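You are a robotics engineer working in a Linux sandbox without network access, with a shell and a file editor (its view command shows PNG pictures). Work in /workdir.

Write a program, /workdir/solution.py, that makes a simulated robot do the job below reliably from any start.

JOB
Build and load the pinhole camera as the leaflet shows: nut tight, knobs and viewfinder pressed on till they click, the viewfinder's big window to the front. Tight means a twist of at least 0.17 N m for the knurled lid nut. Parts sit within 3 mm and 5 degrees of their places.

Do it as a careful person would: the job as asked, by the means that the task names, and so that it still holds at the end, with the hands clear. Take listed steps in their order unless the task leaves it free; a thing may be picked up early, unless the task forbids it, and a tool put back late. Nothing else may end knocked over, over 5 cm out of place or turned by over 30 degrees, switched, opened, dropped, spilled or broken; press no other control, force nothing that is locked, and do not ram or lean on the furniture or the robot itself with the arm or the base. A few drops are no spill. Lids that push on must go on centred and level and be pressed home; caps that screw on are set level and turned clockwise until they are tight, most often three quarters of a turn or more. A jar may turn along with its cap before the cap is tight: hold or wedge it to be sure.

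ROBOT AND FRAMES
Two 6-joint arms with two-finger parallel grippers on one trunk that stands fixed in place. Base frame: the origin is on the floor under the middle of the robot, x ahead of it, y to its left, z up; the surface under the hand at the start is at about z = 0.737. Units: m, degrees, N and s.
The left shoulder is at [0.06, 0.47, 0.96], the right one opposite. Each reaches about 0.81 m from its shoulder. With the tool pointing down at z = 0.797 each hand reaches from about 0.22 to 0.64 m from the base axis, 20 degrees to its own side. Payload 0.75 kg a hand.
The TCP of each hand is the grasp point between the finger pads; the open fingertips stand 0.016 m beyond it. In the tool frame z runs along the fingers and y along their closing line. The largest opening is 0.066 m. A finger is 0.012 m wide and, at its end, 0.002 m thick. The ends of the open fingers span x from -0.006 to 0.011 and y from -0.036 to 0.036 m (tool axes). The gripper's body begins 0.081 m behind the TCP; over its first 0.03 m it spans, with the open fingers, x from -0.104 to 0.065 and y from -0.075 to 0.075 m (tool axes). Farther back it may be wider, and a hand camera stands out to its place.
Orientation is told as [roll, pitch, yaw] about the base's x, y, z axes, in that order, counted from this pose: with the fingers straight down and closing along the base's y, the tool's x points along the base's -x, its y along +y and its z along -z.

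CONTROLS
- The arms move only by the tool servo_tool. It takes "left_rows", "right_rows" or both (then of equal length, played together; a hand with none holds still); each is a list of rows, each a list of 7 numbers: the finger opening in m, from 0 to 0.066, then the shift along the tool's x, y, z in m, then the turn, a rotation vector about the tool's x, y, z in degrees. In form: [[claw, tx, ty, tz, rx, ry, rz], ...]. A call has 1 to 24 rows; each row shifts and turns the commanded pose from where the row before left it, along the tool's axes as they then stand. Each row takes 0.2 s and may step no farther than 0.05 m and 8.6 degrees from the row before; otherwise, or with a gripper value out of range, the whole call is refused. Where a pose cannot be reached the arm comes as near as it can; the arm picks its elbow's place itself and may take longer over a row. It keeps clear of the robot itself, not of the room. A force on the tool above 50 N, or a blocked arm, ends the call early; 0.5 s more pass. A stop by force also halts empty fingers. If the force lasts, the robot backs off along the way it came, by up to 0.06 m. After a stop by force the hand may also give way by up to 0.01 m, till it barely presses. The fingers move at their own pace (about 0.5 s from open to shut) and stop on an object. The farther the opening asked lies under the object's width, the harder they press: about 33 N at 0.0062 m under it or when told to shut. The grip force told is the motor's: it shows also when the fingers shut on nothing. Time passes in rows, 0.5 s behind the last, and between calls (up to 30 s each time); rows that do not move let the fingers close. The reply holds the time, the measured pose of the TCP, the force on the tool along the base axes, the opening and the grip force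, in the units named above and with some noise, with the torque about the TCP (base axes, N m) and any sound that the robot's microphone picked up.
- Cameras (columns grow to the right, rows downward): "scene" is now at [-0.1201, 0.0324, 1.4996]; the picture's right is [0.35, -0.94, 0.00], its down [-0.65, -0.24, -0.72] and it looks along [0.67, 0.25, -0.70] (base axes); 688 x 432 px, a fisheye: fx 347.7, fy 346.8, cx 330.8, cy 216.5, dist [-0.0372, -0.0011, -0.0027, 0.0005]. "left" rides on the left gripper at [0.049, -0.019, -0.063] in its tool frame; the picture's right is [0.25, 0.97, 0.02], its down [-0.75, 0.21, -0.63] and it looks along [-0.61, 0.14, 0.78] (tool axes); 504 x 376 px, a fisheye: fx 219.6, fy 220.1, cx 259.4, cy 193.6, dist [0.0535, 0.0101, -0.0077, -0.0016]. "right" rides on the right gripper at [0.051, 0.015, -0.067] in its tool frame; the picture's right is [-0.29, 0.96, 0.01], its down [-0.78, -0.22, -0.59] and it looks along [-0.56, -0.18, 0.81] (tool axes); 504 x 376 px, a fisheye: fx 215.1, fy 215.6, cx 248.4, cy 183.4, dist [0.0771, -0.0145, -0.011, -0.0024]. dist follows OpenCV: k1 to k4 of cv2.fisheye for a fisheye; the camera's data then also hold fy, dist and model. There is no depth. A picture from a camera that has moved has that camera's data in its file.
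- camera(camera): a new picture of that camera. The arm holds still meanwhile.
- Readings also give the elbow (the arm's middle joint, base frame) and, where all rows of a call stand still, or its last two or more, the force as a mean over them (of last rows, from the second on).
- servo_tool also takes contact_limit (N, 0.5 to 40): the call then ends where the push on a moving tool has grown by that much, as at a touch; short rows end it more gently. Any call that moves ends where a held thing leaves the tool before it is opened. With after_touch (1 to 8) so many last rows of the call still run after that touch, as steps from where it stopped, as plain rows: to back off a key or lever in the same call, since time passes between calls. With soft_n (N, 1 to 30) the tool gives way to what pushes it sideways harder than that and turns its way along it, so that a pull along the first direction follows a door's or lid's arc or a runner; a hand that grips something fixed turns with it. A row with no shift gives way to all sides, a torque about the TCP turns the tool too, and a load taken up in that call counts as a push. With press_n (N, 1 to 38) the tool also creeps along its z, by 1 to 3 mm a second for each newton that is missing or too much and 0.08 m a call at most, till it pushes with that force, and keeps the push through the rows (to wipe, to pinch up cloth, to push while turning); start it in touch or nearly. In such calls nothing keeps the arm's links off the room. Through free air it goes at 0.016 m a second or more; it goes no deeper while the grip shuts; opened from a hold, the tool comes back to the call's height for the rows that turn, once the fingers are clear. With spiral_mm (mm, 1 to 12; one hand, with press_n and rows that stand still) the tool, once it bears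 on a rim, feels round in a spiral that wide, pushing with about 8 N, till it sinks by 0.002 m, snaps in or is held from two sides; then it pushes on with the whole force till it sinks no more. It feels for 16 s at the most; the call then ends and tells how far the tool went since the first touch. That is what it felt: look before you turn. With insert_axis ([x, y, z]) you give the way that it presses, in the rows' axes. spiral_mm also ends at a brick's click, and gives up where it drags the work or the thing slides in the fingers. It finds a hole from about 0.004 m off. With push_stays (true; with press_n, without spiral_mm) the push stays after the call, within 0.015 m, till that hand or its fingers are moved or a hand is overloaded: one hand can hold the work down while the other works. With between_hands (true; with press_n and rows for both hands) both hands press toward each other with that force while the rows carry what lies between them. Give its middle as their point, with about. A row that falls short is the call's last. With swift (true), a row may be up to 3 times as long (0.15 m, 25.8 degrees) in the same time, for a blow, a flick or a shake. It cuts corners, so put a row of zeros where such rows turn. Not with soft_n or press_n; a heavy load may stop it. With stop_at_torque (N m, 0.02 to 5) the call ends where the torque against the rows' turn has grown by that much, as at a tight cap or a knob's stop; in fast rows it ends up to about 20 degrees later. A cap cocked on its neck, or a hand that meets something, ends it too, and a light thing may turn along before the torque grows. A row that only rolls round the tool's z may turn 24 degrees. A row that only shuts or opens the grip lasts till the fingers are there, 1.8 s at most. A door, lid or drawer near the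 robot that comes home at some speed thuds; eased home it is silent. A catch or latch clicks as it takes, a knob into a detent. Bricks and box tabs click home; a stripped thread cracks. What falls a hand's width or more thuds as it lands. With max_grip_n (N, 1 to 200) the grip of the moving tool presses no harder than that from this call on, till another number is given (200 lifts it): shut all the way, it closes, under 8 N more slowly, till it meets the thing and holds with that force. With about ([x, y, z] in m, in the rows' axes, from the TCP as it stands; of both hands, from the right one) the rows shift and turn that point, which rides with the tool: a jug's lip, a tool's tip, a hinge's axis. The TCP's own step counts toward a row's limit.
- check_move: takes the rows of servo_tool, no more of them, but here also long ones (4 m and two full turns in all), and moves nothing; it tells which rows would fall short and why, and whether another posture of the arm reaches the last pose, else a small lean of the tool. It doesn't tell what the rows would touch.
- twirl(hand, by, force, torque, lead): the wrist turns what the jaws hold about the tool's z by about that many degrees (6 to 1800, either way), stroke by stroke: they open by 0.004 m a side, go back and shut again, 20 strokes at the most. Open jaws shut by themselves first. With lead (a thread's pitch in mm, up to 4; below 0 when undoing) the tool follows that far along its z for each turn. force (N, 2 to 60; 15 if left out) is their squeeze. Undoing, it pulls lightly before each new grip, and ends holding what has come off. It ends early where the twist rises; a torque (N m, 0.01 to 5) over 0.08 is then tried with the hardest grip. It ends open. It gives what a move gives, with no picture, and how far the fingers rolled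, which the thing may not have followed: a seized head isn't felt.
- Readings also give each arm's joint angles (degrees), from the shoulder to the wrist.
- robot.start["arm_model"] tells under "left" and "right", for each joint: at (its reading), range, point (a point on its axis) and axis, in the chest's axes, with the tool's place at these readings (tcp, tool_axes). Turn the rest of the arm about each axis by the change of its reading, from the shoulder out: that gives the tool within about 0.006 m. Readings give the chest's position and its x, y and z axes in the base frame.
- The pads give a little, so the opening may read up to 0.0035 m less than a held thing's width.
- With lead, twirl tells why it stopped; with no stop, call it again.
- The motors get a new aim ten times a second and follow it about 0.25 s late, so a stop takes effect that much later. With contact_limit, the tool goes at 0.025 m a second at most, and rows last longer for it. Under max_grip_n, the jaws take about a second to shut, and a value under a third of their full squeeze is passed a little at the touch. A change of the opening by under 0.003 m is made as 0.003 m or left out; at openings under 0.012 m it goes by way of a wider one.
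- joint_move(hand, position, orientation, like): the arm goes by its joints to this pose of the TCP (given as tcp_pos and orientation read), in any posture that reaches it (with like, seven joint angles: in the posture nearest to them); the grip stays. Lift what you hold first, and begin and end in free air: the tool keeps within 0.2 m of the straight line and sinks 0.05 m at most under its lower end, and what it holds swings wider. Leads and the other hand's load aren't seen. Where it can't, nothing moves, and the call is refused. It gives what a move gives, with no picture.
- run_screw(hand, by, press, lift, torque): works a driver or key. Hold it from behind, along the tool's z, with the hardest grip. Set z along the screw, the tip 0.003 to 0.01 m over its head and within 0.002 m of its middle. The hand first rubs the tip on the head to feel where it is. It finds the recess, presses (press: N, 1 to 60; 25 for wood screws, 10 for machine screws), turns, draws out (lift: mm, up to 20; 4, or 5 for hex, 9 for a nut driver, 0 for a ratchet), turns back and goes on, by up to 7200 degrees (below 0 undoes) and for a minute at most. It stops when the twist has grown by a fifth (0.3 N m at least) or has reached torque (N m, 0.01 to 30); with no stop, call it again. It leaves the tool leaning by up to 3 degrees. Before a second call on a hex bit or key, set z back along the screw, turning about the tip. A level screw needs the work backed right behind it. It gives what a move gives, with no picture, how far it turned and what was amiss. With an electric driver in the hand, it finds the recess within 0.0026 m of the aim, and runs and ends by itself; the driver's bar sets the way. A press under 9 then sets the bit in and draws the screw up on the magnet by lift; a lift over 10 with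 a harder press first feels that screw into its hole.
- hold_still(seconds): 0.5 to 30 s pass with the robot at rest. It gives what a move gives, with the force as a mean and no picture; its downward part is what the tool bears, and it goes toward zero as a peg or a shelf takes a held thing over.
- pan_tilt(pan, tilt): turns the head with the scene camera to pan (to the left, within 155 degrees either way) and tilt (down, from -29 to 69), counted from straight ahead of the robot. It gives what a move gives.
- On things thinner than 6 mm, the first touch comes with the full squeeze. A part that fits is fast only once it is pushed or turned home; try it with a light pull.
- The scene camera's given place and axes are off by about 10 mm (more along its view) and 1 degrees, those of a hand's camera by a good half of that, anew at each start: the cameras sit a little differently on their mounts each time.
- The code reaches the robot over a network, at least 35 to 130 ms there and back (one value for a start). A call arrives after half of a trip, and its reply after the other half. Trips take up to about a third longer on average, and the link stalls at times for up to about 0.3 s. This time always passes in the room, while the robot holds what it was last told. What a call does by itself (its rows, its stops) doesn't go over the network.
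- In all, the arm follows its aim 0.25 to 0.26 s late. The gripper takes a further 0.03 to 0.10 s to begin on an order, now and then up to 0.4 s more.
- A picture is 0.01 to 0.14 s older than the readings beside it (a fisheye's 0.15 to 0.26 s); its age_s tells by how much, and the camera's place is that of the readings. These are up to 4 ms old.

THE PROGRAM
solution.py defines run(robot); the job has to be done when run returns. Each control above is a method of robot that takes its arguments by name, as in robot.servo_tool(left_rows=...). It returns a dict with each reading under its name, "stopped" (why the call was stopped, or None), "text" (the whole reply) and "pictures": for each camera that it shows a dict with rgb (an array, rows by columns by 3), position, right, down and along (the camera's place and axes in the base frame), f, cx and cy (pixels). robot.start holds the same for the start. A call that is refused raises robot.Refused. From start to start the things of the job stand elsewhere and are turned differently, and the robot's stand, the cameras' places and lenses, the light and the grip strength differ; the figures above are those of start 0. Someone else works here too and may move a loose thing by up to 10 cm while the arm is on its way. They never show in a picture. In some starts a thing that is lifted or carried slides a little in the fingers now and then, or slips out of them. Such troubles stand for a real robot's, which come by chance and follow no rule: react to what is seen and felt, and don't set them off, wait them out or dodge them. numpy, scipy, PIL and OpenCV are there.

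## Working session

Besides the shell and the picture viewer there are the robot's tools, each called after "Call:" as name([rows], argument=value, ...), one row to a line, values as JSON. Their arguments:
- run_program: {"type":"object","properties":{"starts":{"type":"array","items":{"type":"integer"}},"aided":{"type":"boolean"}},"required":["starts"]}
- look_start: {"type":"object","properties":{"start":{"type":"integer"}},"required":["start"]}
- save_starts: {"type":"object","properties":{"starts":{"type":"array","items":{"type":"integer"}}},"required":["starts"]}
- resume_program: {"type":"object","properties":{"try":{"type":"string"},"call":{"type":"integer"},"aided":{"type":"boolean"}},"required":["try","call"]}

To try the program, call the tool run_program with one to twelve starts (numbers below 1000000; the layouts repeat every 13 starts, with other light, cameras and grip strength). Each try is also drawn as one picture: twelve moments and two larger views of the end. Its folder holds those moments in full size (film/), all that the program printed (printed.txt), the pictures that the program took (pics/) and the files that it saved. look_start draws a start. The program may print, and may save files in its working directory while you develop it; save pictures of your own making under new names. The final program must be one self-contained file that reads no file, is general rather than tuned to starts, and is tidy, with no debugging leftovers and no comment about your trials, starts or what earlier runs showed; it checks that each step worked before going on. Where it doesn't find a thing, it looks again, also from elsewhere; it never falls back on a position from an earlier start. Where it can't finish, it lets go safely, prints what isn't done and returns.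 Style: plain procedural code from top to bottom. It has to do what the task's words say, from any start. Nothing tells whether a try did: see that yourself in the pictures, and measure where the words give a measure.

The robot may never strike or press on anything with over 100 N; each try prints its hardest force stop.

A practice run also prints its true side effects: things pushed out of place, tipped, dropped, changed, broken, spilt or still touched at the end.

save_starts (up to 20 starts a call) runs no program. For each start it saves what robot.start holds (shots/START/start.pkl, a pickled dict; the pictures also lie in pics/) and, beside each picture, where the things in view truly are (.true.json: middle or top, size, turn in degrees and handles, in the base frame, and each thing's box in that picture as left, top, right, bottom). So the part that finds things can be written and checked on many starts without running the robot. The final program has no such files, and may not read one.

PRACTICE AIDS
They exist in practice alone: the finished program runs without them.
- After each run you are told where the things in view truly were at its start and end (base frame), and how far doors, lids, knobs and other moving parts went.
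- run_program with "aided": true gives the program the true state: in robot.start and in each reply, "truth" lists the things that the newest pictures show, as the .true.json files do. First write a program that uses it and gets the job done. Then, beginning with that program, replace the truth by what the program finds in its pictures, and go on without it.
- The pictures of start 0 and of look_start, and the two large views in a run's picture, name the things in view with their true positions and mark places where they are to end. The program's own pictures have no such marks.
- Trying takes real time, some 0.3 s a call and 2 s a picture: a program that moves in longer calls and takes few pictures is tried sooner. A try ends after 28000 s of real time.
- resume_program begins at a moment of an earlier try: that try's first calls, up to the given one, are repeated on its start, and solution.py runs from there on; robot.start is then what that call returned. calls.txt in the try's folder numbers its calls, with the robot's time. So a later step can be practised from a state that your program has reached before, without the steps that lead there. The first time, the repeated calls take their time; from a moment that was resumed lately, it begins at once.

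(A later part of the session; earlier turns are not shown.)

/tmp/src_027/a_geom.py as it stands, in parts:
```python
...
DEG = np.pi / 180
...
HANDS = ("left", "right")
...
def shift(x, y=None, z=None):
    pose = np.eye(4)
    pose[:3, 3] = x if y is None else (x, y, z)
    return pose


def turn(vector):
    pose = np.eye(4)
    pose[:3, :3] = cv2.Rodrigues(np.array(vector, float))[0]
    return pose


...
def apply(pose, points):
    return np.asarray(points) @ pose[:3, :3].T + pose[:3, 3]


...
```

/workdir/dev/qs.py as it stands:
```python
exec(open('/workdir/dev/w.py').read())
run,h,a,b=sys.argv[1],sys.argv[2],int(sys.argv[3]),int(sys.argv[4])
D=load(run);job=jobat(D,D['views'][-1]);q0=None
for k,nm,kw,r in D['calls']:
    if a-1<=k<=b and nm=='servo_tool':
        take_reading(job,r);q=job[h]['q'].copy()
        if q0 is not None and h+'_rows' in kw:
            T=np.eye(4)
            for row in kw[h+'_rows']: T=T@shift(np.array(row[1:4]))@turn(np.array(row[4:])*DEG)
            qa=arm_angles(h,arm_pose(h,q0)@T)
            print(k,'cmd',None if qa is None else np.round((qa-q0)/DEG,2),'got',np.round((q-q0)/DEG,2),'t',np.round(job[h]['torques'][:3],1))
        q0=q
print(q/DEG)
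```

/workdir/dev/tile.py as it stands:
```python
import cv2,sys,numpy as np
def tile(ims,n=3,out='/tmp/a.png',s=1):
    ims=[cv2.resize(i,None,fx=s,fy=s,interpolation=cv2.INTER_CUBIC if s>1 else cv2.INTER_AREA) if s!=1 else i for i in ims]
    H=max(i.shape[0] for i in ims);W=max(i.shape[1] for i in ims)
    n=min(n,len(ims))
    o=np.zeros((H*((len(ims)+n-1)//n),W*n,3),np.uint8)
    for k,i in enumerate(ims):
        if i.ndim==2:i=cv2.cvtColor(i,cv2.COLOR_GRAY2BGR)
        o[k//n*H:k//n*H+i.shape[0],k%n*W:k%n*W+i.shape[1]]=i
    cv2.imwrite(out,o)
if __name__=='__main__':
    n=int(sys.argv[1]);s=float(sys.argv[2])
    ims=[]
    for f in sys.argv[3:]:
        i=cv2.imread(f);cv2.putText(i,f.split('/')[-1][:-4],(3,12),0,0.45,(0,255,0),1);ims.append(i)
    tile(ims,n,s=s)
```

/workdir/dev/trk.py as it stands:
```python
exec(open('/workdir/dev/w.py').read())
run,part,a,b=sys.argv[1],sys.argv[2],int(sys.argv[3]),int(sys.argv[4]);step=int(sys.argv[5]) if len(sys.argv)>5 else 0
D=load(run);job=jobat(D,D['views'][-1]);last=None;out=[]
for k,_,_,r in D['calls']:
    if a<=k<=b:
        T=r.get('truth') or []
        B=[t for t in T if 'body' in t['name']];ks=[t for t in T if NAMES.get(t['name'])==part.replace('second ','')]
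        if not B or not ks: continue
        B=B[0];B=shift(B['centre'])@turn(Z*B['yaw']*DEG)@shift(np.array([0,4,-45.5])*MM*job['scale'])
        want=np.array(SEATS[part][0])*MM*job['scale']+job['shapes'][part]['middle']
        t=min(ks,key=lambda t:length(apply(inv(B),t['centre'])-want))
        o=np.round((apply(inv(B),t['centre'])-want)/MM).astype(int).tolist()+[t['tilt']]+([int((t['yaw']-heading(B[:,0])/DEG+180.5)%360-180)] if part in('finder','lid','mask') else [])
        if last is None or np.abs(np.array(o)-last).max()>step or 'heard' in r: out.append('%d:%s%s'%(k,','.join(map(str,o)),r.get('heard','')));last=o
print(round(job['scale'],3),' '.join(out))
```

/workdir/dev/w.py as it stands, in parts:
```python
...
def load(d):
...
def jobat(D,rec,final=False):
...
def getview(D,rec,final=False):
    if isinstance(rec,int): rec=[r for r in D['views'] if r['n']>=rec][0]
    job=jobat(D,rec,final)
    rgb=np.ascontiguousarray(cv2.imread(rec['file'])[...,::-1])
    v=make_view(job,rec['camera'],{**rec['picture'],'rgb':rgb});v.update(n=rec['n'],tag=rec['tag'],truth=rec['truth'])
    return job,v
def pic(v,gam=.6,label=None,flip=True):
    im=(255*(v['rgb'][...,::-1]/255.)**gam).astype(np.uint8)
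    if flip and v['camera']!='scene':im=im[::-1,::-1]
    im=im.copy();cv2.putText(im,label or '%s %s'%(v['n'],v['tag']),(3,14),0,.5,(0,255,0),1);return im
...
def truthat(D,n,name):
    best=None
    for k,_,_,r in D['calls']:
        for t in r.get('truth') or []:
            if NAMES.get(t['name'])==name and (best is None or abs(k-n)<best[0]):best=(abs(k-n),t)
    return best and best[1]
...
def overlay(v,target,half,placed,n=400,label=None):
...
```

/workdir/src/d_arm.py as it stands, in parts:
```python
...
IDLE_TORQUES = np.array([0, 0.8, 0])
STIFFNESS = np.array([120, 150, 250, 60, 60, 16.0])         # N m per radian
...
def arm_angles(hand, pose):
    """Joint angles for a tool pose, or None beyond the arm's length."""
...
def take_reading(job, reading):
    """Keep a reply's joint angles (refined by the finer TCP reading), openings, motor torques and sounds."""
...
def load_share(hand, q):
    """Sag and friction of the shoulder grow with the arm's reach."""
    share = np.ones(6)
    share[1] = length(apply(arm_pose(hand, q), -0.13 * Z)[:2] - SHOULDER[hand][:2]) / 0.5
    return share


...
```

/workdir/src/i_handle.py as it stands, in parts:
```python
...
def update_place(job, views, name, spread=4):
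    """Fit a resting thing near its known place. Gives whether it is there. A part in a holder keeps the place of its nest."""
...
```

```bash
cd /workdir && python3 - <<'E'
import glob,pickle
for d in sorted(glob.glob('/workdir/runs/0[23][0189]_start*')):
    if d[-11:-8] in('020','021') or '020_' in d or '021_' in d: continue
    try: D=pickle.load(open(d+'/dev.pkl','rb'))
    except: continue
    for k,nm,kw,r in D['calls']:
        for h in ('left','right'):
            if h+'_rows' in kw and h+'_grip_width' in r and kw[h+'_rows'][-1][0]>0 and abs(kw[h+'_rows'][-1][0]-r[h+'_grip_width'])>.0015: print(d[-11:],k,h,round(kw[h+'_rows'][-1][0],4),r[h+'_grip_width'],r[h+'_grasp_force'],len(kw[h+'_rows']),[l for l in D['notes'] if int(l.split()[0])<=k][-1][:50])
E
```

```text
028_start45 433 right 0.0332 0.0292 0.0 2 430   lower 11 [ 0.59 -0.32 10.3   0.01 -0.11  0.2
029_start42 472 right 0.066 0.0636 0.1 2 469    rub -2.19 [-0.81 -0.68  0.08] 0.414
029_start42 474 right 0.066 0.0636 0.1 19 473 move nut right 1.56 30 right
029_start42 476 right 0.066 0.0636 0.1 23 473 move nut right 1.56 30 right
029_start54 129 right 0.0304 0.0284 0.2 2 123   closed second knob 21.7 23.4 [ 1.22 -0.54  0
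031_start54 440 left 0.0335 0.0243 0.0 2 432   lower 17 [-0.95  0.75 18.59 -0.19  0.17  0.3
031_start58 538 right 0.0331 0.0253 0.0 2 537   STRAINED right [ 1.11 -5.35 -2.69]
031_start59 516 right 0.0337 0.0243 0.1 2 505   lower 17 [-1.51  1.14 17.45  0.03  0.12 -0.2
031_start59 517 right 0.0337 0.0246 0.1 12 517   STRAINED right [-0.11  8.39  4.51]
031_start62 659 right 0.066 0.0637 0.0 2 656    rub -1.35 [-0.02  0.56  0.51] -1.43
031_start62 661 right 0.066 0.0637 0.0 24 660 fetch nut ('right', 0.28, 0)
031_start62 662 right 0.066 0.0637 0.1 14 660 fetch nut ('right', 0.28, 0)
031_start62 664 right 0.066 0.0637 0.0 24 660 fetch nut ('right', 0.28, 0)
031_start63 562 right 0.066 0.0637 0.0 2 562 fetch lid ('right', 0.36, 0)
031_start63 563 right 0.066 0.0637 0.1 24 562 fetch lid ('right', 0.36, 0)
031_start63 564 right 0.066 0.0637 0.1 3 562 fetch lid ('right', 0.36, 0)
031_start63 566 right 0.066 0.0637 0.0 22 562 fetch lid ('right', 0.36, 0)
031_start63 568 right 0.066 0.0637 0.0 2 567   place lid 0.966 545 [-0.48  0.38  0.17] [ 0.
031_start63 569 right 0.066 0.0637 0.1 6 567   place lid 0.966 545 [-0.48  0.38  0.17] [ 0.
031_start63 570 right 0.066 0.0637 0.0 4 567   place lid 0.966 545 [-0.48  0.38  0.17] [ 0.
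031_start63 571 right 0.066 0.0637 0.0 8 567   place lid 0.966 545 [-0.48  0.38  0.17] [ 0.
031_start63 572 right 0.066 0.0637 0.0 4 572   down 1.04 [ 0.5  -0.31]
```

```bash
cd /workdir && grep -H " tamp " runs/0{29,30,31}_start*/notes.txt | awk '{print $NF}' | sort -n | awk '{a[NR]=$1} END{print NR, a[1],a[int(NR*.1)],a[int(NR*.5)],a[int(NR*.9)],a[NR-6],a[NR-5],a[NR-4],a[NR-3],a[NR-2],a[NR-1],a[NR]}'; grep -H " tamp " runs/0{27,28,29,30,31}_start*/notes.txt | awk '$NF>0'; grep -H "place body" runs/0{29,30,31}_start*/notes.txt | awk '$4<0.5' | cut -c1-120; grep -n "^SEEN\|^SURE\|^UNKNOWN_HEIGHT" src/*.py; cat src/ii_over.py; sed -n 120,186p src/e_look.py
```

```text
55 -3.35 -3.16 -2.3 -1.09 -1.09 -1.08 -0.96 -0.75 -0.27 2.08 3.14
runs/031_start59/notes.txt:529   tamp 3.14
runs/031_start59/notes.txt:544   tamp 2.08
runs/031_start59/notes.txt:178   place body 0.279 1472 [-0.41  3.02 -1.24] [-0.01  0.24 10.3 ]
runs/031_start59/notes.txt:366   place body 0.267 738 [1.78 3.38 5.95] [1.74 3.84 1.25]
runs/031_start59/notes.txt:519   place body 0.171 569 [-0.46  6.53 -1.5 ] [ 0.77 -1.13  2.86]
src/b_shapes.py:15:SEEN, SURE = 0.45, 0.65         # shares of an outline that have to be found
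src/e_look.py:166:UNKNOWN_HEIGHT = 0.075          # the arms keep this far over the table while they search it
# ---------------------------------------------------------------- passing a part from hand to hand, to turn it over

def top_grasps(job, hand, name):
    """The grasps from about straight above with which a hand can seat a part, the most upright ones only."""
    for lean in (0, 7.5 * DEG, 15 * DEG):
        takes = [take for take in all_grasps(job, name) if abs(lean_of(take["pose"]) - lean) < 0.1 * DEG]
        takes = [take for take in takes if fits_round(job, hand, name, take) and seating_cost(job, hand, name, take) < np.inf]
        if takes:
            break
    return takes


def plan_meeting(job, hand, name, grasp, takes):
    """With which of some grasps the other hand can best take over a part so held: cost, the part's pose, that grasp."""
    taker = OTHER[hand]
    giver = carried(grasp["pose"], hand_skin(job, hand, grasp["width"] + 2 * MM))
    takes = [(min(0.012, balls_apart(giver, carried(take["pose"], hand_skin(job, taker, take["width"] + 2 * MM)))), take) for take in takes]
    takes = [(room, take) for room, take in takes if room > 2.5 * MM]
    best = (np.inf, None, None)
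    for x, height, side, lean, spin in MEETINGS if takes else ():
        tool = shift(x, 0, job["table"] + height) @ tool_axes(SIDE[taker] * side * DEG, lean * DEG, spin * DEG)
        own = posture_cost(job, taker, tool, 0) + posture_cost(job, taker, tool @ shift(-0.05 * Z), 0)
        for room, take in takes if own < best[0] else ():
            pose = tool @ inv(take["pose"])
            cost = own + 2 * posture_cost(job, hand, pose @ grasp["pose"], 0) + 100 * (0.012 - room)
            if cost < best[0] and hand_room(job, hand, pose @ grasp["pose"], OPEN, name) > 0.02:
                best = (cost, pose, take)
    return best


def hand_over(job, hand):
    """Pass the held part to the other hand, in a grip that suits its seat. Gives whether that hand has it.

    A shutter whose boss now shows at another place than was thought stays in its hand, to be passed anew; that counts as well."""
    arm, taker, name = job[hand], OTHER[hand], job[hand]["holds"]
    _, pose, take = plan_meeting(job, hand, name, grasp_of(job, hand), top_grasps(job, taker, name))
    if pose is None or not make_way(job, hand) or not travel(job, hand, angles_for(job, hand, pose @ inv(arm["held"]))):
        return False
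    relax(job, hand)
    facing = angles_for(job, taker, tool_pose(job, hand) @ arm["held"] @ take["pose"] @ shift(-0.04 * Z), 5 * DEG)
    views = look_round(job, taker, facing, (250, 165, 80), 4) if name == "shutter" else look_round(job, taker, facing)
    pose = tool_pose(job, hand) @ arm["held"]
    found = views and refit(job, views, name, pose, freedom(pose, (4, 4, 4), (2, 2, 2), job["shapes"][name]["middle"]), 0.7, 20)
    note("  meeting", found and found["share"], found and gap(pose, found["pose"]) / UNITS, arm["q"] / DEG, job[taker]["q"] / DEG)
    if not found or found["share"] < SEEN or not still_holds(job, hand):
        return False
    if name == "shutter":
        ways = ways_round(job, name, found["pose"])
        evidence = [sum(facing_evidence(job, view, name, way) for view in views) for way in ways] + np.array([0.2, 0, 0, 0.1])
        note("  way round in hand", evidence)
        if evidence.argmax():
            arm["held"] = inv(tool_pose(job, hand)) @ ways[evidence.argmax()]
            return True
    goal = found["pose"] @ take["pose"] @ shift(-MM * Z)
    set_claw(job, taker, take["width"] + 0.022)
    taken = reach_to(job, taker, goal @ shift(-0.018 * Z)) and reach_to(job, taker, goal) and close_on(job, taker, name, take, found["pose"])
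    job[taker]["taken_from"] = arm["taken_from"]
    leaving = hand if taken else taker
    job[leaving]["holds"] = None
    set_claw(job, leaving, OPEN)
    glide(job, leaving, tool_pose(job, leaving) @ shift(-0.05 * Z), 0.008)
    return taken


MEETINGS = [(x, height, side, lean, spin) for x in (0.36, 0.44) for height in (0.2, 0.27) for side in (60, 90, 120)
            for lean in (30, 50, 70, 90) for spin in range(0, 360, 45)]
    """Fit the joints' offsets, the cameras' mounts, the kit's size and the table's height to all sightings of the body.

    Gives the misfit that is left, in units of the expected noise."""
    stands = sorted({s["stand"] for s in job["sightings"]})
    spread = np.concatenate([np.tile([*np.array([2, 0.6, 0.6, 4, 3, 4]) * DEG, *[0.5 * MM] * 3, *[0.2 * DEG] * 3], 2), [0.06, 0.03]])
    start = []
    for stand in stands:
        s = [s for s in job["sightings"] if s["stand"] == stand][-1]
        body = tool_pose(job, s["hand"], s["q"]) @ job[s["hand"]]["mount"] @ s["seen"]
        start += [body[0, 3], body[1, 3], heading(body[:, 0])]

    def unpack(x):
        values = x[:26] * spread
        arms = {hand: (v[:6], moved(job[hand]["finger_mount"], v[6:])) for hand, v in zip(HANDS, values[:24].reshape(2, 12))}
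        bodies = {stand: shift(v[0], v[1], TABLE + values[25]) @ turn(Z * v[2]) for stand, v in zip(stands, x[26:].reshape(-1, 3))}
        return arms, 1 + values[24], bodies

    def misfit(x):
        arms, scale, bodies = unpack(x)
        out = [x[:26]]
        for s in job["sightings"]:
            offsets, mount = arms[s["hand"]]
            expected = inv(arm_pose(s["hand"], s["q"] + offsets) @ mount) @ bodies[s["stand"]]
            expected[:3, 3] *= s["scale"] / scale
            out.append(s["weights"] @ gap(expected, s["seen"]))
        return np.concatenate(out)

    best = least_squares(misfit, np.concatenate([job["calibration"], start]), loss="soft_l1", f_scale=3, x_scale="jac", max_nfev=30)
    arms, scale, bodies = unpack(best.x)
    for hand in HANDS:
        job[hand]["offsets"], job[hand]["mount"] = arms[hand]
    job.update(calibration=best.x[:26], table=bodies[stands[-1]][2, 3])
    job["places"]["body"] = bodies[stands[-1]]
    set_scale(job, scale)
    return float(np.sqrt(np.mean(best.fun ** 2)))


def set_scale(job, scale):
    """Make all shapes at the kit's size; the body's includes the parts fitted on its outside."""
    body = SOLIDS["body"] + [(axis, np.add(low, SEATS[name][0]), np.add(high, SEATS[name][0]), paint)
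                             for name in job["fitted"] if name not in INSIDE for axis, low, high, paint in SOLIDS[name]]
    job.update(scale=scale, shapes={name: make_shape(solids, scale) for name, solids in {**SOLIDS, "body": body}.items()})
    job["shapes"]["leaflet"] = make_shape(box(-510, 510, -10, 30, -10, 735, "print"), job["leaflet"][3])


TABLE = 0.74
UNKNOWN_HEIGHT = 0.075          # the arms keep this far over the table while they search it


def new_job(robot):
    """Everything that the program knows about the robot and the kit."""
    job = {"robot": robot, "table": TABLE, "leaflet": (0.8, 0, 0, 0.42), "calibration": np.zeros(26), "sightings": [],
           "unknown_height": UNKNOWN_HEIGHT, "stand": 0, "places": {}, "last_seen": {}, "either_way": set(), "fitted": [],
           "sounds": "", "dice": np.random.default_rng(0)}
    set_scale(job, 1.0)
    for hand in HANDS:
        job[hand] = {"offsets": np.zeros(6), "mount": np.eye(4), "fingers_seen": False, "claw": OPEN, "holds": None,
                     "lead": -SAG, "play": PLAY, "way": np.zeros(6)}
    take_reading(job, robot.start)
    for hand in HANDS:
        view = make_view(job, hand, robot.start["pictures"][hand])
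        mount = fit_fingers(view, inv(read_pose(robot.start, hand)) @ view["pose"])[1]
        job[hand].update(mount=mount, finger_mount=mount, fingers_seen=True)
        find_aim(job, hand)
    return job
```

```bash
cd /workdir && ./n 031_59 352 375; python3 dev/trk.py 031_59 plate 352 375;  python3 - <<'E'
exec(open('/workdir/dev/w.py').read())
D=load('031_59')
for n in (355,360,363,364,365,366,373): print(n,truthat(D,n,'body')['centre'],truthat(D,n,'body')['yaw'])
job,v=getview(D,366)
tile([pic(v),overlay(v,apply(job['places']['body'],.06*Z),.1,[(job['shapes']['body'],job['places']['body'],[])],376)])
update_place(job,[v],'body')
E
```

```text
356 sight 2 0.842 [-0.4 -0.2 -0.1 0.1 -0.4 0.2]
356 entered [-0.7 -0.6 63.2 -0.7 1.1 0.3] 70.4
359 lower 53.5 [-5.6 -1.9 44 -0.4 1 -0.1] 4.07
360 lower 43.6 [-4.6 -1.5 35 -0.3 1.2 -0.3] -2.76
361 lower 33.8 [-7.7 -2.3 25.5 -0.4 1.2 -0.1] 2.9
362 lower 24 [-8.2 -2.5 15.2 -0.4 1.6 -0.2] -2.96
366 place body 0.267 738 [1.8 3.4 6] [1.7 3.8 1.2]
370 tamp -2.83
373 place body 0.851 798 [-2.9 6.1 -0.5] [0 -0.2 -1.1]
373 FITTED plate TRUE off [0.8 0 0] yaw 0 tilt 0
1.067 352:0,-1,63,1 359:1,0,44,1 360:1,0,35,1 361:0,0,26,1 362:1,0,15,1 363:1,0,0,0 365:0,-1,3,10 367:1,0,0,0
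355 [0.319, 0.001, 0.791] -76.0
360 [0.316, 0.004, 0.791] -77.0
363 [0.315, 0.007, 0.791] -77.0
364 [0.315, 0.007, 0.791] -77.0
365 [0.323, 0.008, 0.795] -77.0
366 [0.323, 0.008, 0.795] -77.0
373 [0.315, 0.007, 0.791] -77.0
  place body 0.267 738 [1.78 3.38 5.95] [1.74 3.84 1.25]
```

View /tmp/a.png

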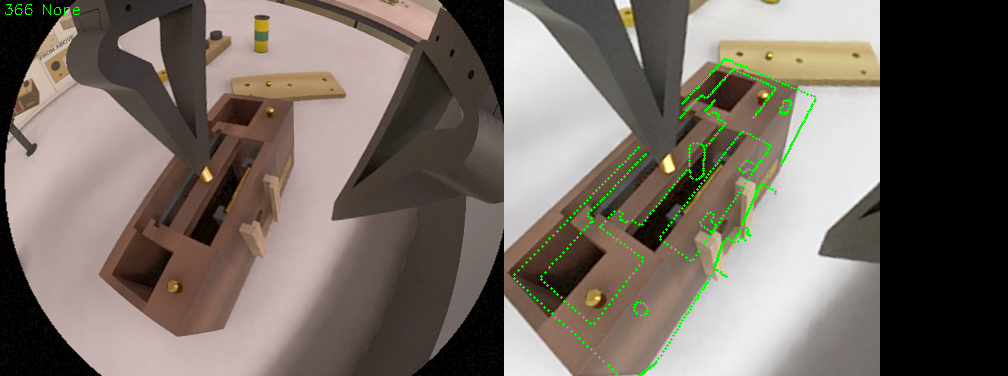

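```bash
cd /workdir && python3 dev/qs.py 031_59 right 318 368; python3 - <<'E'
exec(open('/workdir/dev/w.py').read())
D=load('031_59')
for v in D['views']:
    if 200<v['n']<460 and v['camera']=='right': a=v['job']['right'];print(v['n'],a['lead']/DEG,a['play']/DEG)
E
```

```text
323 cmd [ 36.46  32.95  30.26 110.52 -42.77 -55.28] got [ 36.14  32.01  29.84 109.46 -43.23 -54.72] t [-0.6 -1.2 -1.8]
324 cmd [ 12.47  15.16  -3.36  34.67 -15.17 -19.11] got [ 12.66  15.68  -2.47  35.88 -14.61 -19.7 ] t [-0.4 -1.3  2.6]
326 cmd [-25.77  43.35 -85.54 -86.98  68.35  38.24] got [-25.65  43.43 -86.35 -86.68  68.23  38.92] t [-0.6 -2.  -1.7]
327 cmd [ 9.01  1.11  0.36 -0.1  -0.85 -1.01] got [ 9.    1.62 -0.07 -0.14 -0.47 -0.75] t [-0.  -2.4  0.6]
351 cmd [-13.01 -27.96  52.85  20.5  -16.67 103.61] got [-12.96 -25.99  52.28  20.26 -16.18 103.17] t [-0.1  3.4 -1.8]
352 cmd [  7.15  14.7  -13.93   4.95  -4.42   1.73] got [  6.68  12.5  -12.6    4.82  -4.5    1.19] t [-0.6 -1.9  2.3]
354 cmd [   4.94  -44.36   51.65   49.49  -48.28 -126.1 ] got [   5.42  -42.41   50.52   50.27  -48.42 -126.2 ] t [-0.5  2.8 -1.8]
355 cmd [ 17.04   3.8    2.56   8.9    0.83 -13.11] got [ 16.38   2.06   2.96   8.21   0.52 -13.44] t [-0.  -1.8 -2.2]
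357 cmd [ -43.56  -32.43  -39.82 -124.44   59.06   60.89] got [ -41.98  -31.38  -38.87 -124.19   58.37   61.95] t [0.1 2.4 2.8]
358 cmd [ -4.59  -6.82   5.35 -17.16  -0.26  10.13] got [ -5.92  -7.58   4.98 -17.18   0.33   9.05] t [-0.2  1.5 -2.3]
[ -0.26 -35.3  110.39   0.87  94.91  -0.39]
201 [ 0.3  -1.32 -0.6   0.11  0.3   0.3 ] [0.21 1.3  0.37 0.2  0.26 0.09]
213 [ 0.3  -1.81 -0.31  0.09 -0.23 -0.25] [0.21 1.46 0.4  0.2  0.19 0.09]
229 [ 0.1  -1.62 -0.13  0.03 -0.15 -0.17] [0.19 1.4  0.3  0.2  0.1  0.1 ]
231 [ 0.12 -1.62  0.09  0.24 -0.3  -0.17] [0.19 1.4  0.41 0.2  0.16 0.1 ]
233 [ 0.15 -1.57 -0.39 -0.06 -0.14 -0.25] [0.18 1.42 0.52 0.2  0.16 0.1 ]
236 [ 0.01 -1.03 -0.22  0.21  0.01 -0.03] [0.15 1.42 0.52 0.2  0.16 0.15]
240 [ 0.3  -1.28 -0.34 -0.3  -0.01  0.3 ] [0.1  1.32 0.51 0.26 0.21 0.22]
242 [ 0.2  -1.39 -0.27  0.19 -0.18 -0.14] [0.13 1.3  0.53 0.14 0.21 0.22]
276 [-0.22 -2.12 -0.22  0.08 -0.23 -0.17] [0.1  1.17 0.47 0.1  0.21 0.16]
280 [-0.26 -1.23 -0.69  0.21  0.05  0.3 ] [0.11 1.35 0.6  0.15 0.21 0.16]
288 [-0.3  -1.48 -0.69  0.21 -0.02  0.28] [0.11 1.35 0.6  0.15 0.21 0.16]
291 [-0.3  -1.38 -0.48 -0.05 -0.01  0.17] [0.1  1.35 0.55 0.1  0.2  0.19]
325 [-0.3  -1.22 -0.4  -0.3  -0.02  0.1 ] [0.1  1.23 0.5  0.1  0.2  0.16]
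328 [-0.23 -1.45 -0.69 -0.05  0.24  0.01] [0.1  1.23 0.39 0.1  0.2  0.16]
353 [ 0.04 -1.24 -0.69  0.01 -0.02  0.3 ] [0.1  1.23 0.39 0.12 0.2  0.22]
356 [ 0.3  -1.04 -0.52  0.3  -0.3  -0.3 ] [0.1  1.23 0.43 0.12 0.14 0.22]
401 [-0.1  -1.06 -0.69 -0.3  -0.3   0.29] [0.1  1.05 0.43 0.12 0.1  0.16]
404 [-0.29 -1.66 -0.16 -0.07 -0.08 -0.3 ] [0.1  1.05 0.43 0.1  0.1  0.16]
429 [-0.3  -1.76  0.04 -0.02  0.09  0.29] [0.1  1.05 0.38 0.11 0.1  0.22]
432 [-0.1  -1.73  0.09  0.3   0.1  -0.3 ] [0.1  1.05 0.38 0.11 0.1  0.22]
454 [-0.1  -1.51 -0.34 -0.05 -0.09  0.01] [0.18 1.1  0.42 0.11 0.1  0.12]
456 [-0.3  -1.55 -0.13  0.02 -0.15 -0.1 ] [0.18 1.1  0.42 0.11 0.1  0.1 ]
```

```bash
cd /workdir && python3 dev/qs.py 031_59 left 340 368; ./n 031_59 326 352; python3 - <<'E'
exec(open('/workdir/dev/w.py').read())
D=load('031_59')
for v in D['views']:
    if 310<v['n']<375: a=v['job']['left'];print(v['n'],a['lead']/DEG,a['play']/DEG,(a['aim_q']-a['q'])/DEG,a['torques'][:3])
E
```

```text
340 cmd [-0.    0.   -0.   -0.12  0.01 -0.  ] got [ 0.02  0.    0.03 -0.61 -0.03  0.01] t [-0.2 -2.   1.9]
341 cmd [-0.    0.01 -0.02  0.6   0.   -0.  ] got [-0.02 -0.02 -0.01  0.61  0.04 -0.01] t [-0.2 -2.   1.7]
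342 cmd [ 0.01  0.    0.   -0.4   0.    0.01] got [-0.    0.39 -0.66 -0.13  0.46  0.01] t [-0.2 -1.8  1.8]
343 cmd [-0.    0.   -0.02 -0.    1.02 -0.  ] got [ 0.03  0.06 -0.1  -0.07  0.87  0.02] t [-0.2 -1.8  1.6]
344 cmd [-0.   -0.01  0.02  0.01 -0.93 -0.01] got [ 0.    0.   -0.03 -0.1  -0.65 -0.06] t [-0.3 -1.9 -0.6]
345 cmd [ 0.    0.   -0.01  0.26  0.01  0.01] got [0. 0. 0. 0. 0. 0.] t [-0.3 -2.2 -0.7]
346 cmd [-0.    0.01 -0.02  0.09  0.01 -0.  ] got [-0.01  0.02  0.02  0.32 -0.04  0.04] t [ 0.  -1.9  0.3]
347 cmd [ 0.    0.   -0.01 -0.44 -0.    0.  ] got [ 0.01  0.01 -0.02 -0.36 -0.23 -0.03] t [-0.3 -1.9 -0.8]
348 cmd [ 0.01  2.01  0.13 -0.02 -0.07  0.  ] got [ 0.01  0.77 -0.18 -0.06  0.16  0.01] t [-0.1 -5.6 -1. ]
349 cmd [-0.    0.1  -0.    0.66  1.   -0.68] got [ 0.01  0.8  -0.03  0.37  0.31 -0.43] t [-0.1 -1.9 -0.3]
350 cmd [ 0.01 -2.09  0.03  0.   -0.02 -0.  ] got [ 0.01  0.12 -0.2   0.07  0.8   0.07] t [-0.4  2.9  0.9]
359 cmd [ 0.17 -0.67  4.28 -0.75 -3.81 -0.03] got [ 0.11 -0.41  4.5  -0.2  -4.22 -0.19] t [-0.   4.1 -1.5]
360 cmd [ 0.01  2.88  0.03 -0.   -1.5   0.18] got [ 0.07  0.9   0.11 -0.15 -0.92 -0.09] t [-0.1 -2.8 -0.7]
361 cmd [-0.11 -1.71  1.66  0.   -1.35  0.  ] got [ 0.    0.    1.89  0.02 -1.8   0.23] t [ 0.5  2.9 -1.5]
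362 cmd [ 0.    2.95 -0.08 -0.01 -1.46  0.01] got [ 0.01  0.98  0.24  0.   -0.89 -0.15] t [ 0.5 -3.   1.2]
363 cmd [ 0. -0.  0.  0.  0. -0.] got [-0.07  0.02 -0.03 -0.05 -0.62  0.34] t [ 0.6 -2.8 -1.1]
364 cmd [-0.03 -3.71 -1.42  0.19  4.3  -0.25] got [-0.03 -1.   -1.51  0.08  4.03 -0.11] t [0.4 4.7 2.4]
365 cmd [ 0. -0.  0. -0.  0. -0.] got [ 0.18 -0.14 -0.06  0.32  0.1  -0.06] t [ 0.6 -0.6  0.2]
367 cmd [ 0.  0.  0. -0. -0.  0.] got [-0.2   0.01  0.04 -0.17 -0.12  0.03] t [ 0.3 -0.3 -0.6]
368 cmd [ 0.19  3.18  2.2  -0.18 -4.54  0.36] got [-0.02  0.52  2.04 -0.19 -4.14 -0.01] t [ 0.2 -2.2 -1.5]
[ 63.05  44.49  63.83  -1.21  74.52 -12.71]
328 sight 2 0.897 [0.3 -0.8 -0.2 0.3 -0.4 0.5]
347 hover 6.35 [-1.1 0.8 0 0.3 0.1 0.2]
348 rub 0.0216 [-1.4 0.8 0.2] -5.63
349 rub -7.29 [0.8 0.5 0.6] -1.88
311 [ 0.1  -1.46  0.09  0.13 -0.3   0.  ] [0.11 1.3  0.28 0.17 0.16 0.16] [ 0.01 -0.16  0.42 -0.07 -0.53  0.22] [-0.07 -2.47 -1.66]
313 [-0.01 -1.22 -0.58  0.12  0.3   0.13] [0.11 1.3  0.28 0.17 0.16 0.16] [ 0.08  0.11 -0.59 -0.07  0.3   0.32] [-0.06 -2.38 -1.76]
321 [ 0.01 -1.58 -0.28  0.12  0.12 -0.  ] [0.11 1.32 0.33 0.17 0.2  0.16] [ 0.06 -2.75 -0.61  0.04  0.38  0.21] [-0.13  4.61  2.33]
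325 [-0.02 -2.    0.09 -0.02 -0.19 -0.  ] [0.11 1.23 0.47 0.17 0.26 0.16] [ 0.06 -0.98  0.7   0.1  -0.51  0.18] [-0.34 -2.38 -0.8 ]
328 [-0.02 -2.    0.09 -0.02 -0.19 -0.  ] [0.11 1.23 0.47 0.17 0.26 0.16] [ 0.05 -0.98  0.71  0.11 -0.51  0.24] [-0.1  -2.5  -0.87]
353 [-0.02 -0.81  0.09  0.15 -0.23 -0.01] [0.11 1.09 0.47 0.17 0.26 0.16] [ 0.06 -2.22 -0.33  0.35 -0.47  0.  ] [-0.48  2.87  0.62]
356 [-0.02 -0.81  0.09  0.15 -0.23 -0.01] [0.11 1.09 0.47 0.17 0.26 0.16] [ 0.06 -2.22 -0.33  0.35 -0.47  0.  ] [-0.54  2.96  0.69]
366 [-0.02 -1.39 -0.39  0.15 -0.21  0.05] [0.11 1.23 0.47 0.17 0.26 0.16] [-0.18 -2.84 -0.92 -0.24 -0.05 -0.04] [ 0.63 -0.6   0.21]
373 [-0.02 -1.25 -0.69  0.08 -0.13  0.05] [0.11 1.19 0.55 0.17 0.26 0.16] [ 0.07 -2.55 -1.46  0.05  0.35  0.12] [ 0.16  0.17 -1.09]
```

```bash
cd /workdir && python3 - <<'E'
exec(open('/workdir/dev/w.py').read())
D=load('031_57');job=jobat(D,D['views'][-1]);last={h:(.066,None,None) for h in HANDS}
for k,nm,kw,r in D['calls']:
    if nm=='servo_tool' and 'left_joint angles' in r:
        take_reading(job,r)
        for h in HANDS:
            if h+'_rows' in kw:
                c=kw[h+'_rows'][-1][0]
                if c!=last[h][0] and k<460: print(k,h,round(last[h][0],3),'->',round(c,3),last[h][1],job[h]['torques'][:3].round(1),((job[h]['q']-last[h][2])/DEG)[1:3],'mean' if h+'_mean force' in r else '', r[h+'_force'],r.get(h+'_mean force'))
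                last[h]=(c,job[h]['torques'][:3].round(1),job[h]['q'].copy())
E
```

```text
77 left 0.066 -> 0.028 [ 0.1 -2.9 -2. ] [ 0.1 -2.7 -0.8] [ 0.23 -0.02] mean [-10.9, 9.2, 2.8] [-4.68, 3.78, 3.97]
83 left 0.028 -> 0.0 [-0.5  4.4  1.8] [ 0.1  2.1 -1. ] [-0.31  0.1 ] mean [21.5, -19.1, 0.0] [14.97, -13.06, -2.2]
103 left 0.0 -> 0.013 [-0.3 -3.9 -2.7] [-0.   0.1  1.4] [ 0.03 -0.06] mean [-5.5, 5.7, -1.4] [-5.06, 6.15, -0.95]
105 left 0.013 -> 0.066 [0.3 4.2 2.4] [0.2 4.3 2.5] [ 0.05 -0.23] mean [-1.0, 1.0, -8.6] [-0.83, 0.23, -8.73]
135 left 0.066 -> 0.025 [-0.3 -2.4 -1.8] [-0.1 -2.3 -1.5] [0.08 0.02] mean [1.4, -0.1, 4.1] [1.93, -0.29, 4.62]
139 left 0.025 -> 0.0 [-0.1 -2.4 -0.9] [-0.2 -2.3  0.3] [ 0.01 -0.02] mean [-12.1, 3.9, 2.1] [-10.18, 3.43, 3.14]
175 left 0.0 -> 0.013 [ 0.3 -2.7 -1.8] [-0.2  0.6 -1.5] [0.01 0.27] mean [5.3, -6.6, 1.2] [7.63, -12.0, 1.27]
177 left 0.013 -> 0.066 [-0.3  4.3  2.4] [-0.3  4.1  1.2] [-0.13 -0.01] mean [4.5, -6.4, -5.9] [5.08, -7.47, -5.62]
179 left 0.066 -> 0.0 [-0.3  4.1  1.2] [-0.2  3.5  0.9] [-0.02 -0.22] mean [11.1, -17.5, -2.7] [4.39, -6.75, -4.64]
185 left 0.0 -> 0.066 [-0.   4.5  2.4] [-0.3  4.1  1.3] [-0.14  0.  ] mean [5.5, -6.9, -5.8] [3.95, -5.21, -6.45]
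191 left 0.066 -> 0.024 [ 0.3 -2.4 -1.9] [ 0.2 -2.3 -1.9] [0.   0.23] mean [3.8, -0.9, 4.8] [3.41, -1.39, 5.25]
195 left 0.024 -> 0.0 [-0.  -2.5 -1.2] [ 0.2 -2.4 -1. ] [0.01 0.  ] mean [-2.0, -0.3, 4.6] [-1.63, 0.1, 4.61]
228 left 0.0 -> 0.013 [ 0.4 -2.3 -0.6] [ 0.3 -0.1 -0.2] [ 0.01 -0.02] mean [-0.4, -0.8, -0.1] [-0.04, -1.09, 0.38]
230 left 0.013 -> 0.066 [-0.2  4.4  2.1] [-0.4  4.1  1.9] [-0.01 -0.29] mean [2.9, -5.9, -5.6] [1.85, -1.94, -7.21]
232 left 0.066 -> 0.0 [-0.4  4.1  1.9] [-0.3  4.1  1.2] [0. 0.] mean [3.5, -5.7, -6.1] [3.95, -6.28, -6.13]
237 left 0.0 -> 0.066 [-0.2  4.4  2.4] [-0.1  4.4  1.9] [-0.01 -0.  ] mean [1.5, -5.0, -7.3] [1.94, -3.28, -7.52]
248 left 0.066 -> 0.026 [ 0.2 -2.2 -1.8] [ 0.  -2.3 -2. ] [-0.01  0.12] mean [3.0, -1.1, 5.7] [3.17, -0.88, 5.64]
255 left 0.026 -> 0.0 [0.1 3.9 1.9] [-0.1  1.9  0.9] [-0.24 -0.02] mean [0.9, 0.2, -2.2] [0.69, 0.07, -4.16]
305 left 0.0 -> 0.013 [ 0.2 -3.7 -1.6] [ 0.2  0.  -0.4] [ 0.01 -0.01] mean [0.6, -2.5, 0.2] [0.99, -2.65, 0.32]
307 left 0.013 -> 0.066 [0.2 4.3 2.3] [0.3 4.2 1.7] [-0.03 -0.22] mean [4.6, -9.4, -5.3] [1.54, -4.24, -6.92]
309 left 0.066 -> 0.0 [0.3 4.2 1.7] [0.3 4.  1.3] [0. 0.] mean [3.7, -5.3, -6.9] [2.65, -6.21, -6.17]
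319 left 0.0 -> 0.066 [0.  4.7 2.5] [0.  4.3 2.4] [ 0.01 -0.12] mean [-0.8, 0.4, -8.5] [-0.27, 0.37, -8.19]
326 left 0.066 -> 0.046 [-0.5  4.2  0.1] [-0.4  4.2 -0.2] [ 0. -0.] mean [18.6, -10.3, -6.1] [19.75, -10.37, -5.92]
333 left 0.046 -> 0.0 [-0.1 -2.6 -1.7] [-0.2 -2.9 -0.8] [0.03 0.05] mean [-4.0, 4.0, 5.5] [-5.12, 3.39, 5.08]
374 left 0.0 -> 0.031 [ 0.  -2.   0.2] [ 0.2 -0.1  0.4] [ 0.01 -0.07] mean [-0.5, -1.4, -0.7] [-1.37, 3.01, 0.09]
376 left 0.031 -> 0.066 [0.  4.4 2.4] [-0.1  4.4  2.5] [-0.   -0.26] mean [-0.4, 0.9, -8.2] [-0.25, 1.15, -8.47]
378 left 0.066 -> 0.014 [-0.1  4.4  2.5] [0.3 4.1 1.5] [-0.06  0.  ] mean [2.5, -5.6, -7.2] [1.0, -4.44, -7.24]
384 left 0.014 -> 0.066 [-0.2  4.4  2.4] [-0.   4.1  0.9] [-0.15 -0.11] mean [4.7, -14.4, -5.8] [2.91, -8.15, -6.69]
390 left 0.066 -> 0.046 [ 0.4 -2.4 -1.8] [ 0.4 -2.3 -1.9] [-0.07  0.25] mean [2.1, -3.4, 5.4] [2.01, -3.09, 5.43]
395 left 0.046 -> 0.0 [-0.5  3.4 -0.5] [-0.2  1.9 -0.2] [-0.01  0.01] mean [3.4, -3.7, -2.5] [5.15, -4.43, -3.24]
434 left 0.0 -> 0.031 [-0.1 -2.7 -2. ] [-0.3  0.  -1.8] [-0.04  0.04] mean [9.4, -15.4, 1.9] [9.37, -16.22, 2.24]
436 left 0.031 -> 0.066 [0.1 4.8 2.5] [-0.3  4.4  1.4] [ 0.01 -0.41] mean [11.2, -21.0, -4.4] [5.12, -8.45, -5.84]
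438 left 0.066 -> 0.014 [-0.3  4.4  1.4] [-0.   4.3  1.2] [-0.01  0.01] mean [4.7, -8.0, -5.5] [5.92, -10.84, -5.3]
443 left 0.014 -> 0.066 [-0.1  4.8  2.5] [-0.1  3.9  1.8] [-0.43 -0.37] mean [-3.2, 5.8, -6.8] [1.57, -2.54, -6.33]
```

```bash
cd /workdir && cat > dev/aimdrift.py <<'E'
exec(open('/workdir/dev/w.py').read())
run,h,a,b=sys.argv[1],sys.argv[2],int(sys.argv[3]),int(sys.argv[4])
D=load(run);rec=[v for v in D['views'] if v['n']<=a][-1];job=jobat(D,rec);aim=job[h]['aim'];q0=job[h]['q'];a0=job[h]['aim_q']
for k,nm,kw,r in D['calls']:
    if rec['n']<k<=b and nm=='servo_tool' and h+'_rows' in kw:
        take_reading(job,r);q=job[h]['q'].copy()
        for row in kw[h+'_rows']: aim=aim@shift(np.array(row[1:4]))@turn(np.array(row[4:])*DEG)
        qa=arm_angles(h,aim);t=job[h]['torques'][:3]
        e=(qa-q)[:3]+(t-IDLE_TORQUES)/STIFFNESS[:3]
        print(k,len(kw[h+'_rows']),'cmd',np.round((qa-a0)[1:3]/DEG,2),'got',np.round((q-q0)[1:3]/DEG,2),'t',t[1:].round(1),'e',(e/load_share(h,q)[:3]/DEG)[1:].round(2), 'w',((qa-q)[3:]/DEG).round(2),round(kw[h+'_rows'][0][0],3))
        q0,a0=q,qa
E
python3 dev/aimdrift.py 031_59 left 321 373; python3 dev/aimdrift.py 031_58 right 699 714
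```

```text
322 23 cmd [ 12.5  -30.65] got [ 10.73 -32.22] t [-2.6 -1.5] e [-2.1  0.6] w [ 0.1  -0.53  0.18] 0.0
329 4 cmd [-0.  0.] got [0.02 0.13] t [-2.3 -1.8] e [-2.03  0.42] w [ 0.05 -0.62  0.14] 0.0
330 4 cmd [ 0.62 -0.02] got [0.19 0.54] t [-2.7 -1.6] e [-1.75 -0.09] w [ 0.32 -0.39  0.15] 0.0
331 4 cmd [-0.02  0.03] got [0.03 0.45] t [-2.  -1.7] e [-1.55 -0.54] w [ 0.05 -0.03  0.16] 0.0
332 4 cmd [ 0. -0.] got [0. 0.] t [-1.7 -1.7] e [-1.46 -0.54] w [-0.22 -0.03  0.17] 0.0
333 4 cmd [ 0.01 -0.03] got [ 0.01 -0.01] t [-2.  -1.8] e [-1.54 -0.58] w [0.13 0.08 0.11] 0.0
334 4 cmd [-0.02  0.04] got [-0.    0.21] t [-1.6 -1.6] e [-1.41 -0.73] w [0.32 0.18 0.12] 0.0
335 4 cmd [-3.34 -0.06] got [-1.77  1.56] t [ 4.3 -1.1] e [-0.78 -2.21] w [0.06 0.95 0.18] 0.0
336 4 cmd [2.54 0.04] got [-0.01  0.16] t [-2.1 -0.7] e [-0.7  -2.23] w [0.03 1.08 0.27] 0.0
337 4 cmd [0.33 0.01] got [0.39 0.03] t [-1.8  0.6] e [-0.66 -1.96] w [0.13 1.51 0.15] 0.0
338 4 cmd [ 0.01 -0.01] got [ 0.26 -0.48] t [-1.8  2. ] e [-0.88 -1.18] w [0.05 0.95 0.27] 0.0
339 4 cmd [-0.01  0.02] got [ 0.21 -0.35] t [-2.   1.9] e [-1.14 -0.83] w [-0.31  0.6   0.24] 0.0
340 4 cmd [ 0. -0.] got [0.   0.03] t [-2.   1.9] e [-1.14 -0.86] w [0.19 0.64 0.22] 0.0
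341 4 cmd [ 0.01 -0.02] got [-0.02 -0.01] t [-2.   1.7] e [-1.12 -0.9 ] w [0.18 0.6  0.24] 0.0
342 4 cmd [0. 0.] got [ 0.39 -0.66] t [-1.8  1.8] e [-1.43 -0.22] w [-0.09  0.15  0.24] 0.0
343 4 cmd [ 0.   -0.02] got [ 0.06 -0.1 ] t [-1.8  1.6] e [-1.49 -0.19] w [-0.02  0.3   0.21] 0.0
344 4 cmd [-0.01  0.02] got [ 0.   -0.03] t [-1.9 -0.6] e [-1.52 -0.64] w [0.08 0.02 0.27] 0.0
345 4 cmd [ 0.01 -0.01] got [0. 0.] t [-2.2 -0.7] e [-1.6  -0.68] w [0.34 0.03 0.28] 0.0
346 4 cmd [ 0.01 -0.02] got [0.02 0.02] t [-1.9  0.3] e [-1.5  -0.47] w [0.11 0.07 0.23] 0.0
347 4 cmd [ 0.   -0.01] got [ 0.01 -0.02] t [-1.9 -0.8] e [-1.53 -0.71] w [0.03 0.31 0.26] 0.0
348 8 cmd [2.01 0.13] got [ 0.77 -0.18] t [-5.6 -1. ] e [-1.69 -0.46] w [0.08 0.08 0.25] 0.0
349 4 cmd [ 0.1 -0. ] got [ 0.8  -0.03] t [-1.9 -0.3] e [-1.01 -0.26] w [ 0.38  0.77 -0.  ] 0.0
350 8 cmd [-2.03 -0.09] got [ 0.12 -0.2 ] t [2.9 0.9] e [-1.31  0.12] w [ 0.31  0.   -0.07] 0.0
359 10 cmd [-0.67  4.28] got [-0.41  4.49] t [ 4.1 -1.5] e [-1.15 -0.65] w [-0.21  0.41  0.15] 0.0
360 14 cmd [2.85 0.09] got [0.9  0.11] t [-2.8 -0.7] e [-1.76 -0.48] w [-0.06 -0.2   0.42] 0.0
361 9 cmd [-1.73  1.69] got [0.   1.89] t [ 2.9 -1.5] e [-1.36 -0.87] w [-0.08  0.23  0.2 ] 0.0
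362 16 cmd [ 2.94 -0.09] got [0.98 0.24] t [-3.   1.2] e [-1.61 -0.58] w [-0.09 -0.33  0.36] 0.0
363 2 cmd [0. 0.] got [ 0.02 -0.03] t [-2.8 -1.1] e [-1.56 -1.07] w [-0.04  0.29  0.02] 0.013
364 8 cmd [-3.71 -1.4 ] got [-1.   -1.51] t [4.7 2.4] e [-1.43 -0.17] w [ 0.08  0.54 -0.12] 0.013
365 2 cmd [0. 0.] got [-0.14 -0.06] t [-0.6  0.2] e [-3.19 -0.61] w [-0.24  0.43 -0.06] 0.066
367 2 cmd [0. 0.] got [0.01 0.04] t [-0.3 -0.6] e [-3.11 -0.83] w [-0.08  0.55 -0.08] 0.0
368 15 cmd [3.12 2.29] got [0.52 2.04] t [-2.2 -1.5] e [-1.34 -0.79] w [-0.07  0.12  0.29] 0.0
369 4 cmd [-0.02  0.04] got [-0.01 -0.02] t [-2.3 -0.5] e [-1.38 -0.51] w [ 0.23 -0.11  0.28] 0.0
370 5 cmd [0.65 0.03] got [0.29 0.5 ] t [-2.6 -1.5] e [-1.17 -1.21] w [0.14 0.56 0.29] 0.0
371 12 cmd [-5.23 -2.33] got [-2.59 -1.97] t [4.9 2.3] e [-0.95 -0.69] w [-0.01  0.65  0.14] 0.0
372 2 cmd [0. 0.] got [-0.01  0.1 ] t [ 0.2 -1.1] e [-2.62 -1.57] w [0.04 0.85 0.12] 0.066
700 2 cmd [-0.01  0.02] got [0.11 0.03] t [-2.5 -1.3] e [-1.45 -0.48] w [ 0.1  -0.1   0.08] 0.034
701 6 cmd [ 1.31 -1.28] got [ 1.18 -0.19] t [-2.3  1.7] e [-1.28 -0.87] w [ 0.29  0.42 -0.54] 0.034
702 4 cmd [ 0.01 -0.02] got [ 0.05 -0.14] t [-1.6  1.9] e [-1.07 -0.71] w [-0.24  0.49 -0.02] 0.034
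703 8 cmd [0.9  1.83] got [1.18 0.43] t [-2.8 -1.5] e [-1.72 -0.07] w [ 0.22 -0.62  0.23] 0.034
704 4 cmd [0.28 0.01] got [0.2  0.33] t [-2.5 -1. ] e [-1.57 -0.27] w [ 0.31 -0.18  0.24] 0.034
705 4 cmd [-2.84 -0.03] got [-0.34  0.1 ] t [4.4 0.6] e [-1.44 -0.04] w [ 0.14 -0.19  0.07] 0.034
706 4 cmd [2.83 0.02] got [0.4  0.26] t [-1.7  0.7] e [-1.35 -0.27] w [ 0.1  -0.11  0.09] 0.034
707 4 cmd [-3.01 -0.01] got [-0.7   0.02] t [ 3.7 -0.1] e [-1.58 -0.47] w [ 0.28  0.13 -0.23] 0.034
708 4 cmd [ 2.95 -0.01] got [ 0.75 -0.1 ] t [-1.9  2. ] e [-1.52  0.09] w [ 0.17  0.22 -0.01] 0.034
709 4 cmd [-3.    0.04] got [-0.26 -0.24] t [3.4 0.9] e [-2.15  0.13] w [-0.01 -0.19 -0.  ] 0.034
710 4 cmd [ 0.02 -0.04] got [-0.33 -0.1 ] t [4.1 1.4] e [-1.59  0.31] w [-0.01 -0.16 -0.06] 0.034
711 4 cmd [ 2.78 -0.02] got [0.51 0.  ] t [-1.8  0.9] e [-1.58  0.16] w [ 0.23 -0.41 -0.45] 0.034
712 4 cmd [ 0.01 -0.01] got [0.02 0.14] t [-1.3 -1.2] e [-1.43 -0.47] w [-0.17  0.01 -0.13] 0.034
713 4 cmd [-2.89  0.02] got [-0.99 -0.05] t [4.3 0.3] e [-1.21 -0.05] w [ 0.05 -0.1  -0.22] 0.034
714 10 cmd [-1.74 -3.64] got [-1.44 -3.27] t [4.7 2.8] e [-1.34  0.15] w [ 0.09  0.07 -0.1 ] 0.034
```

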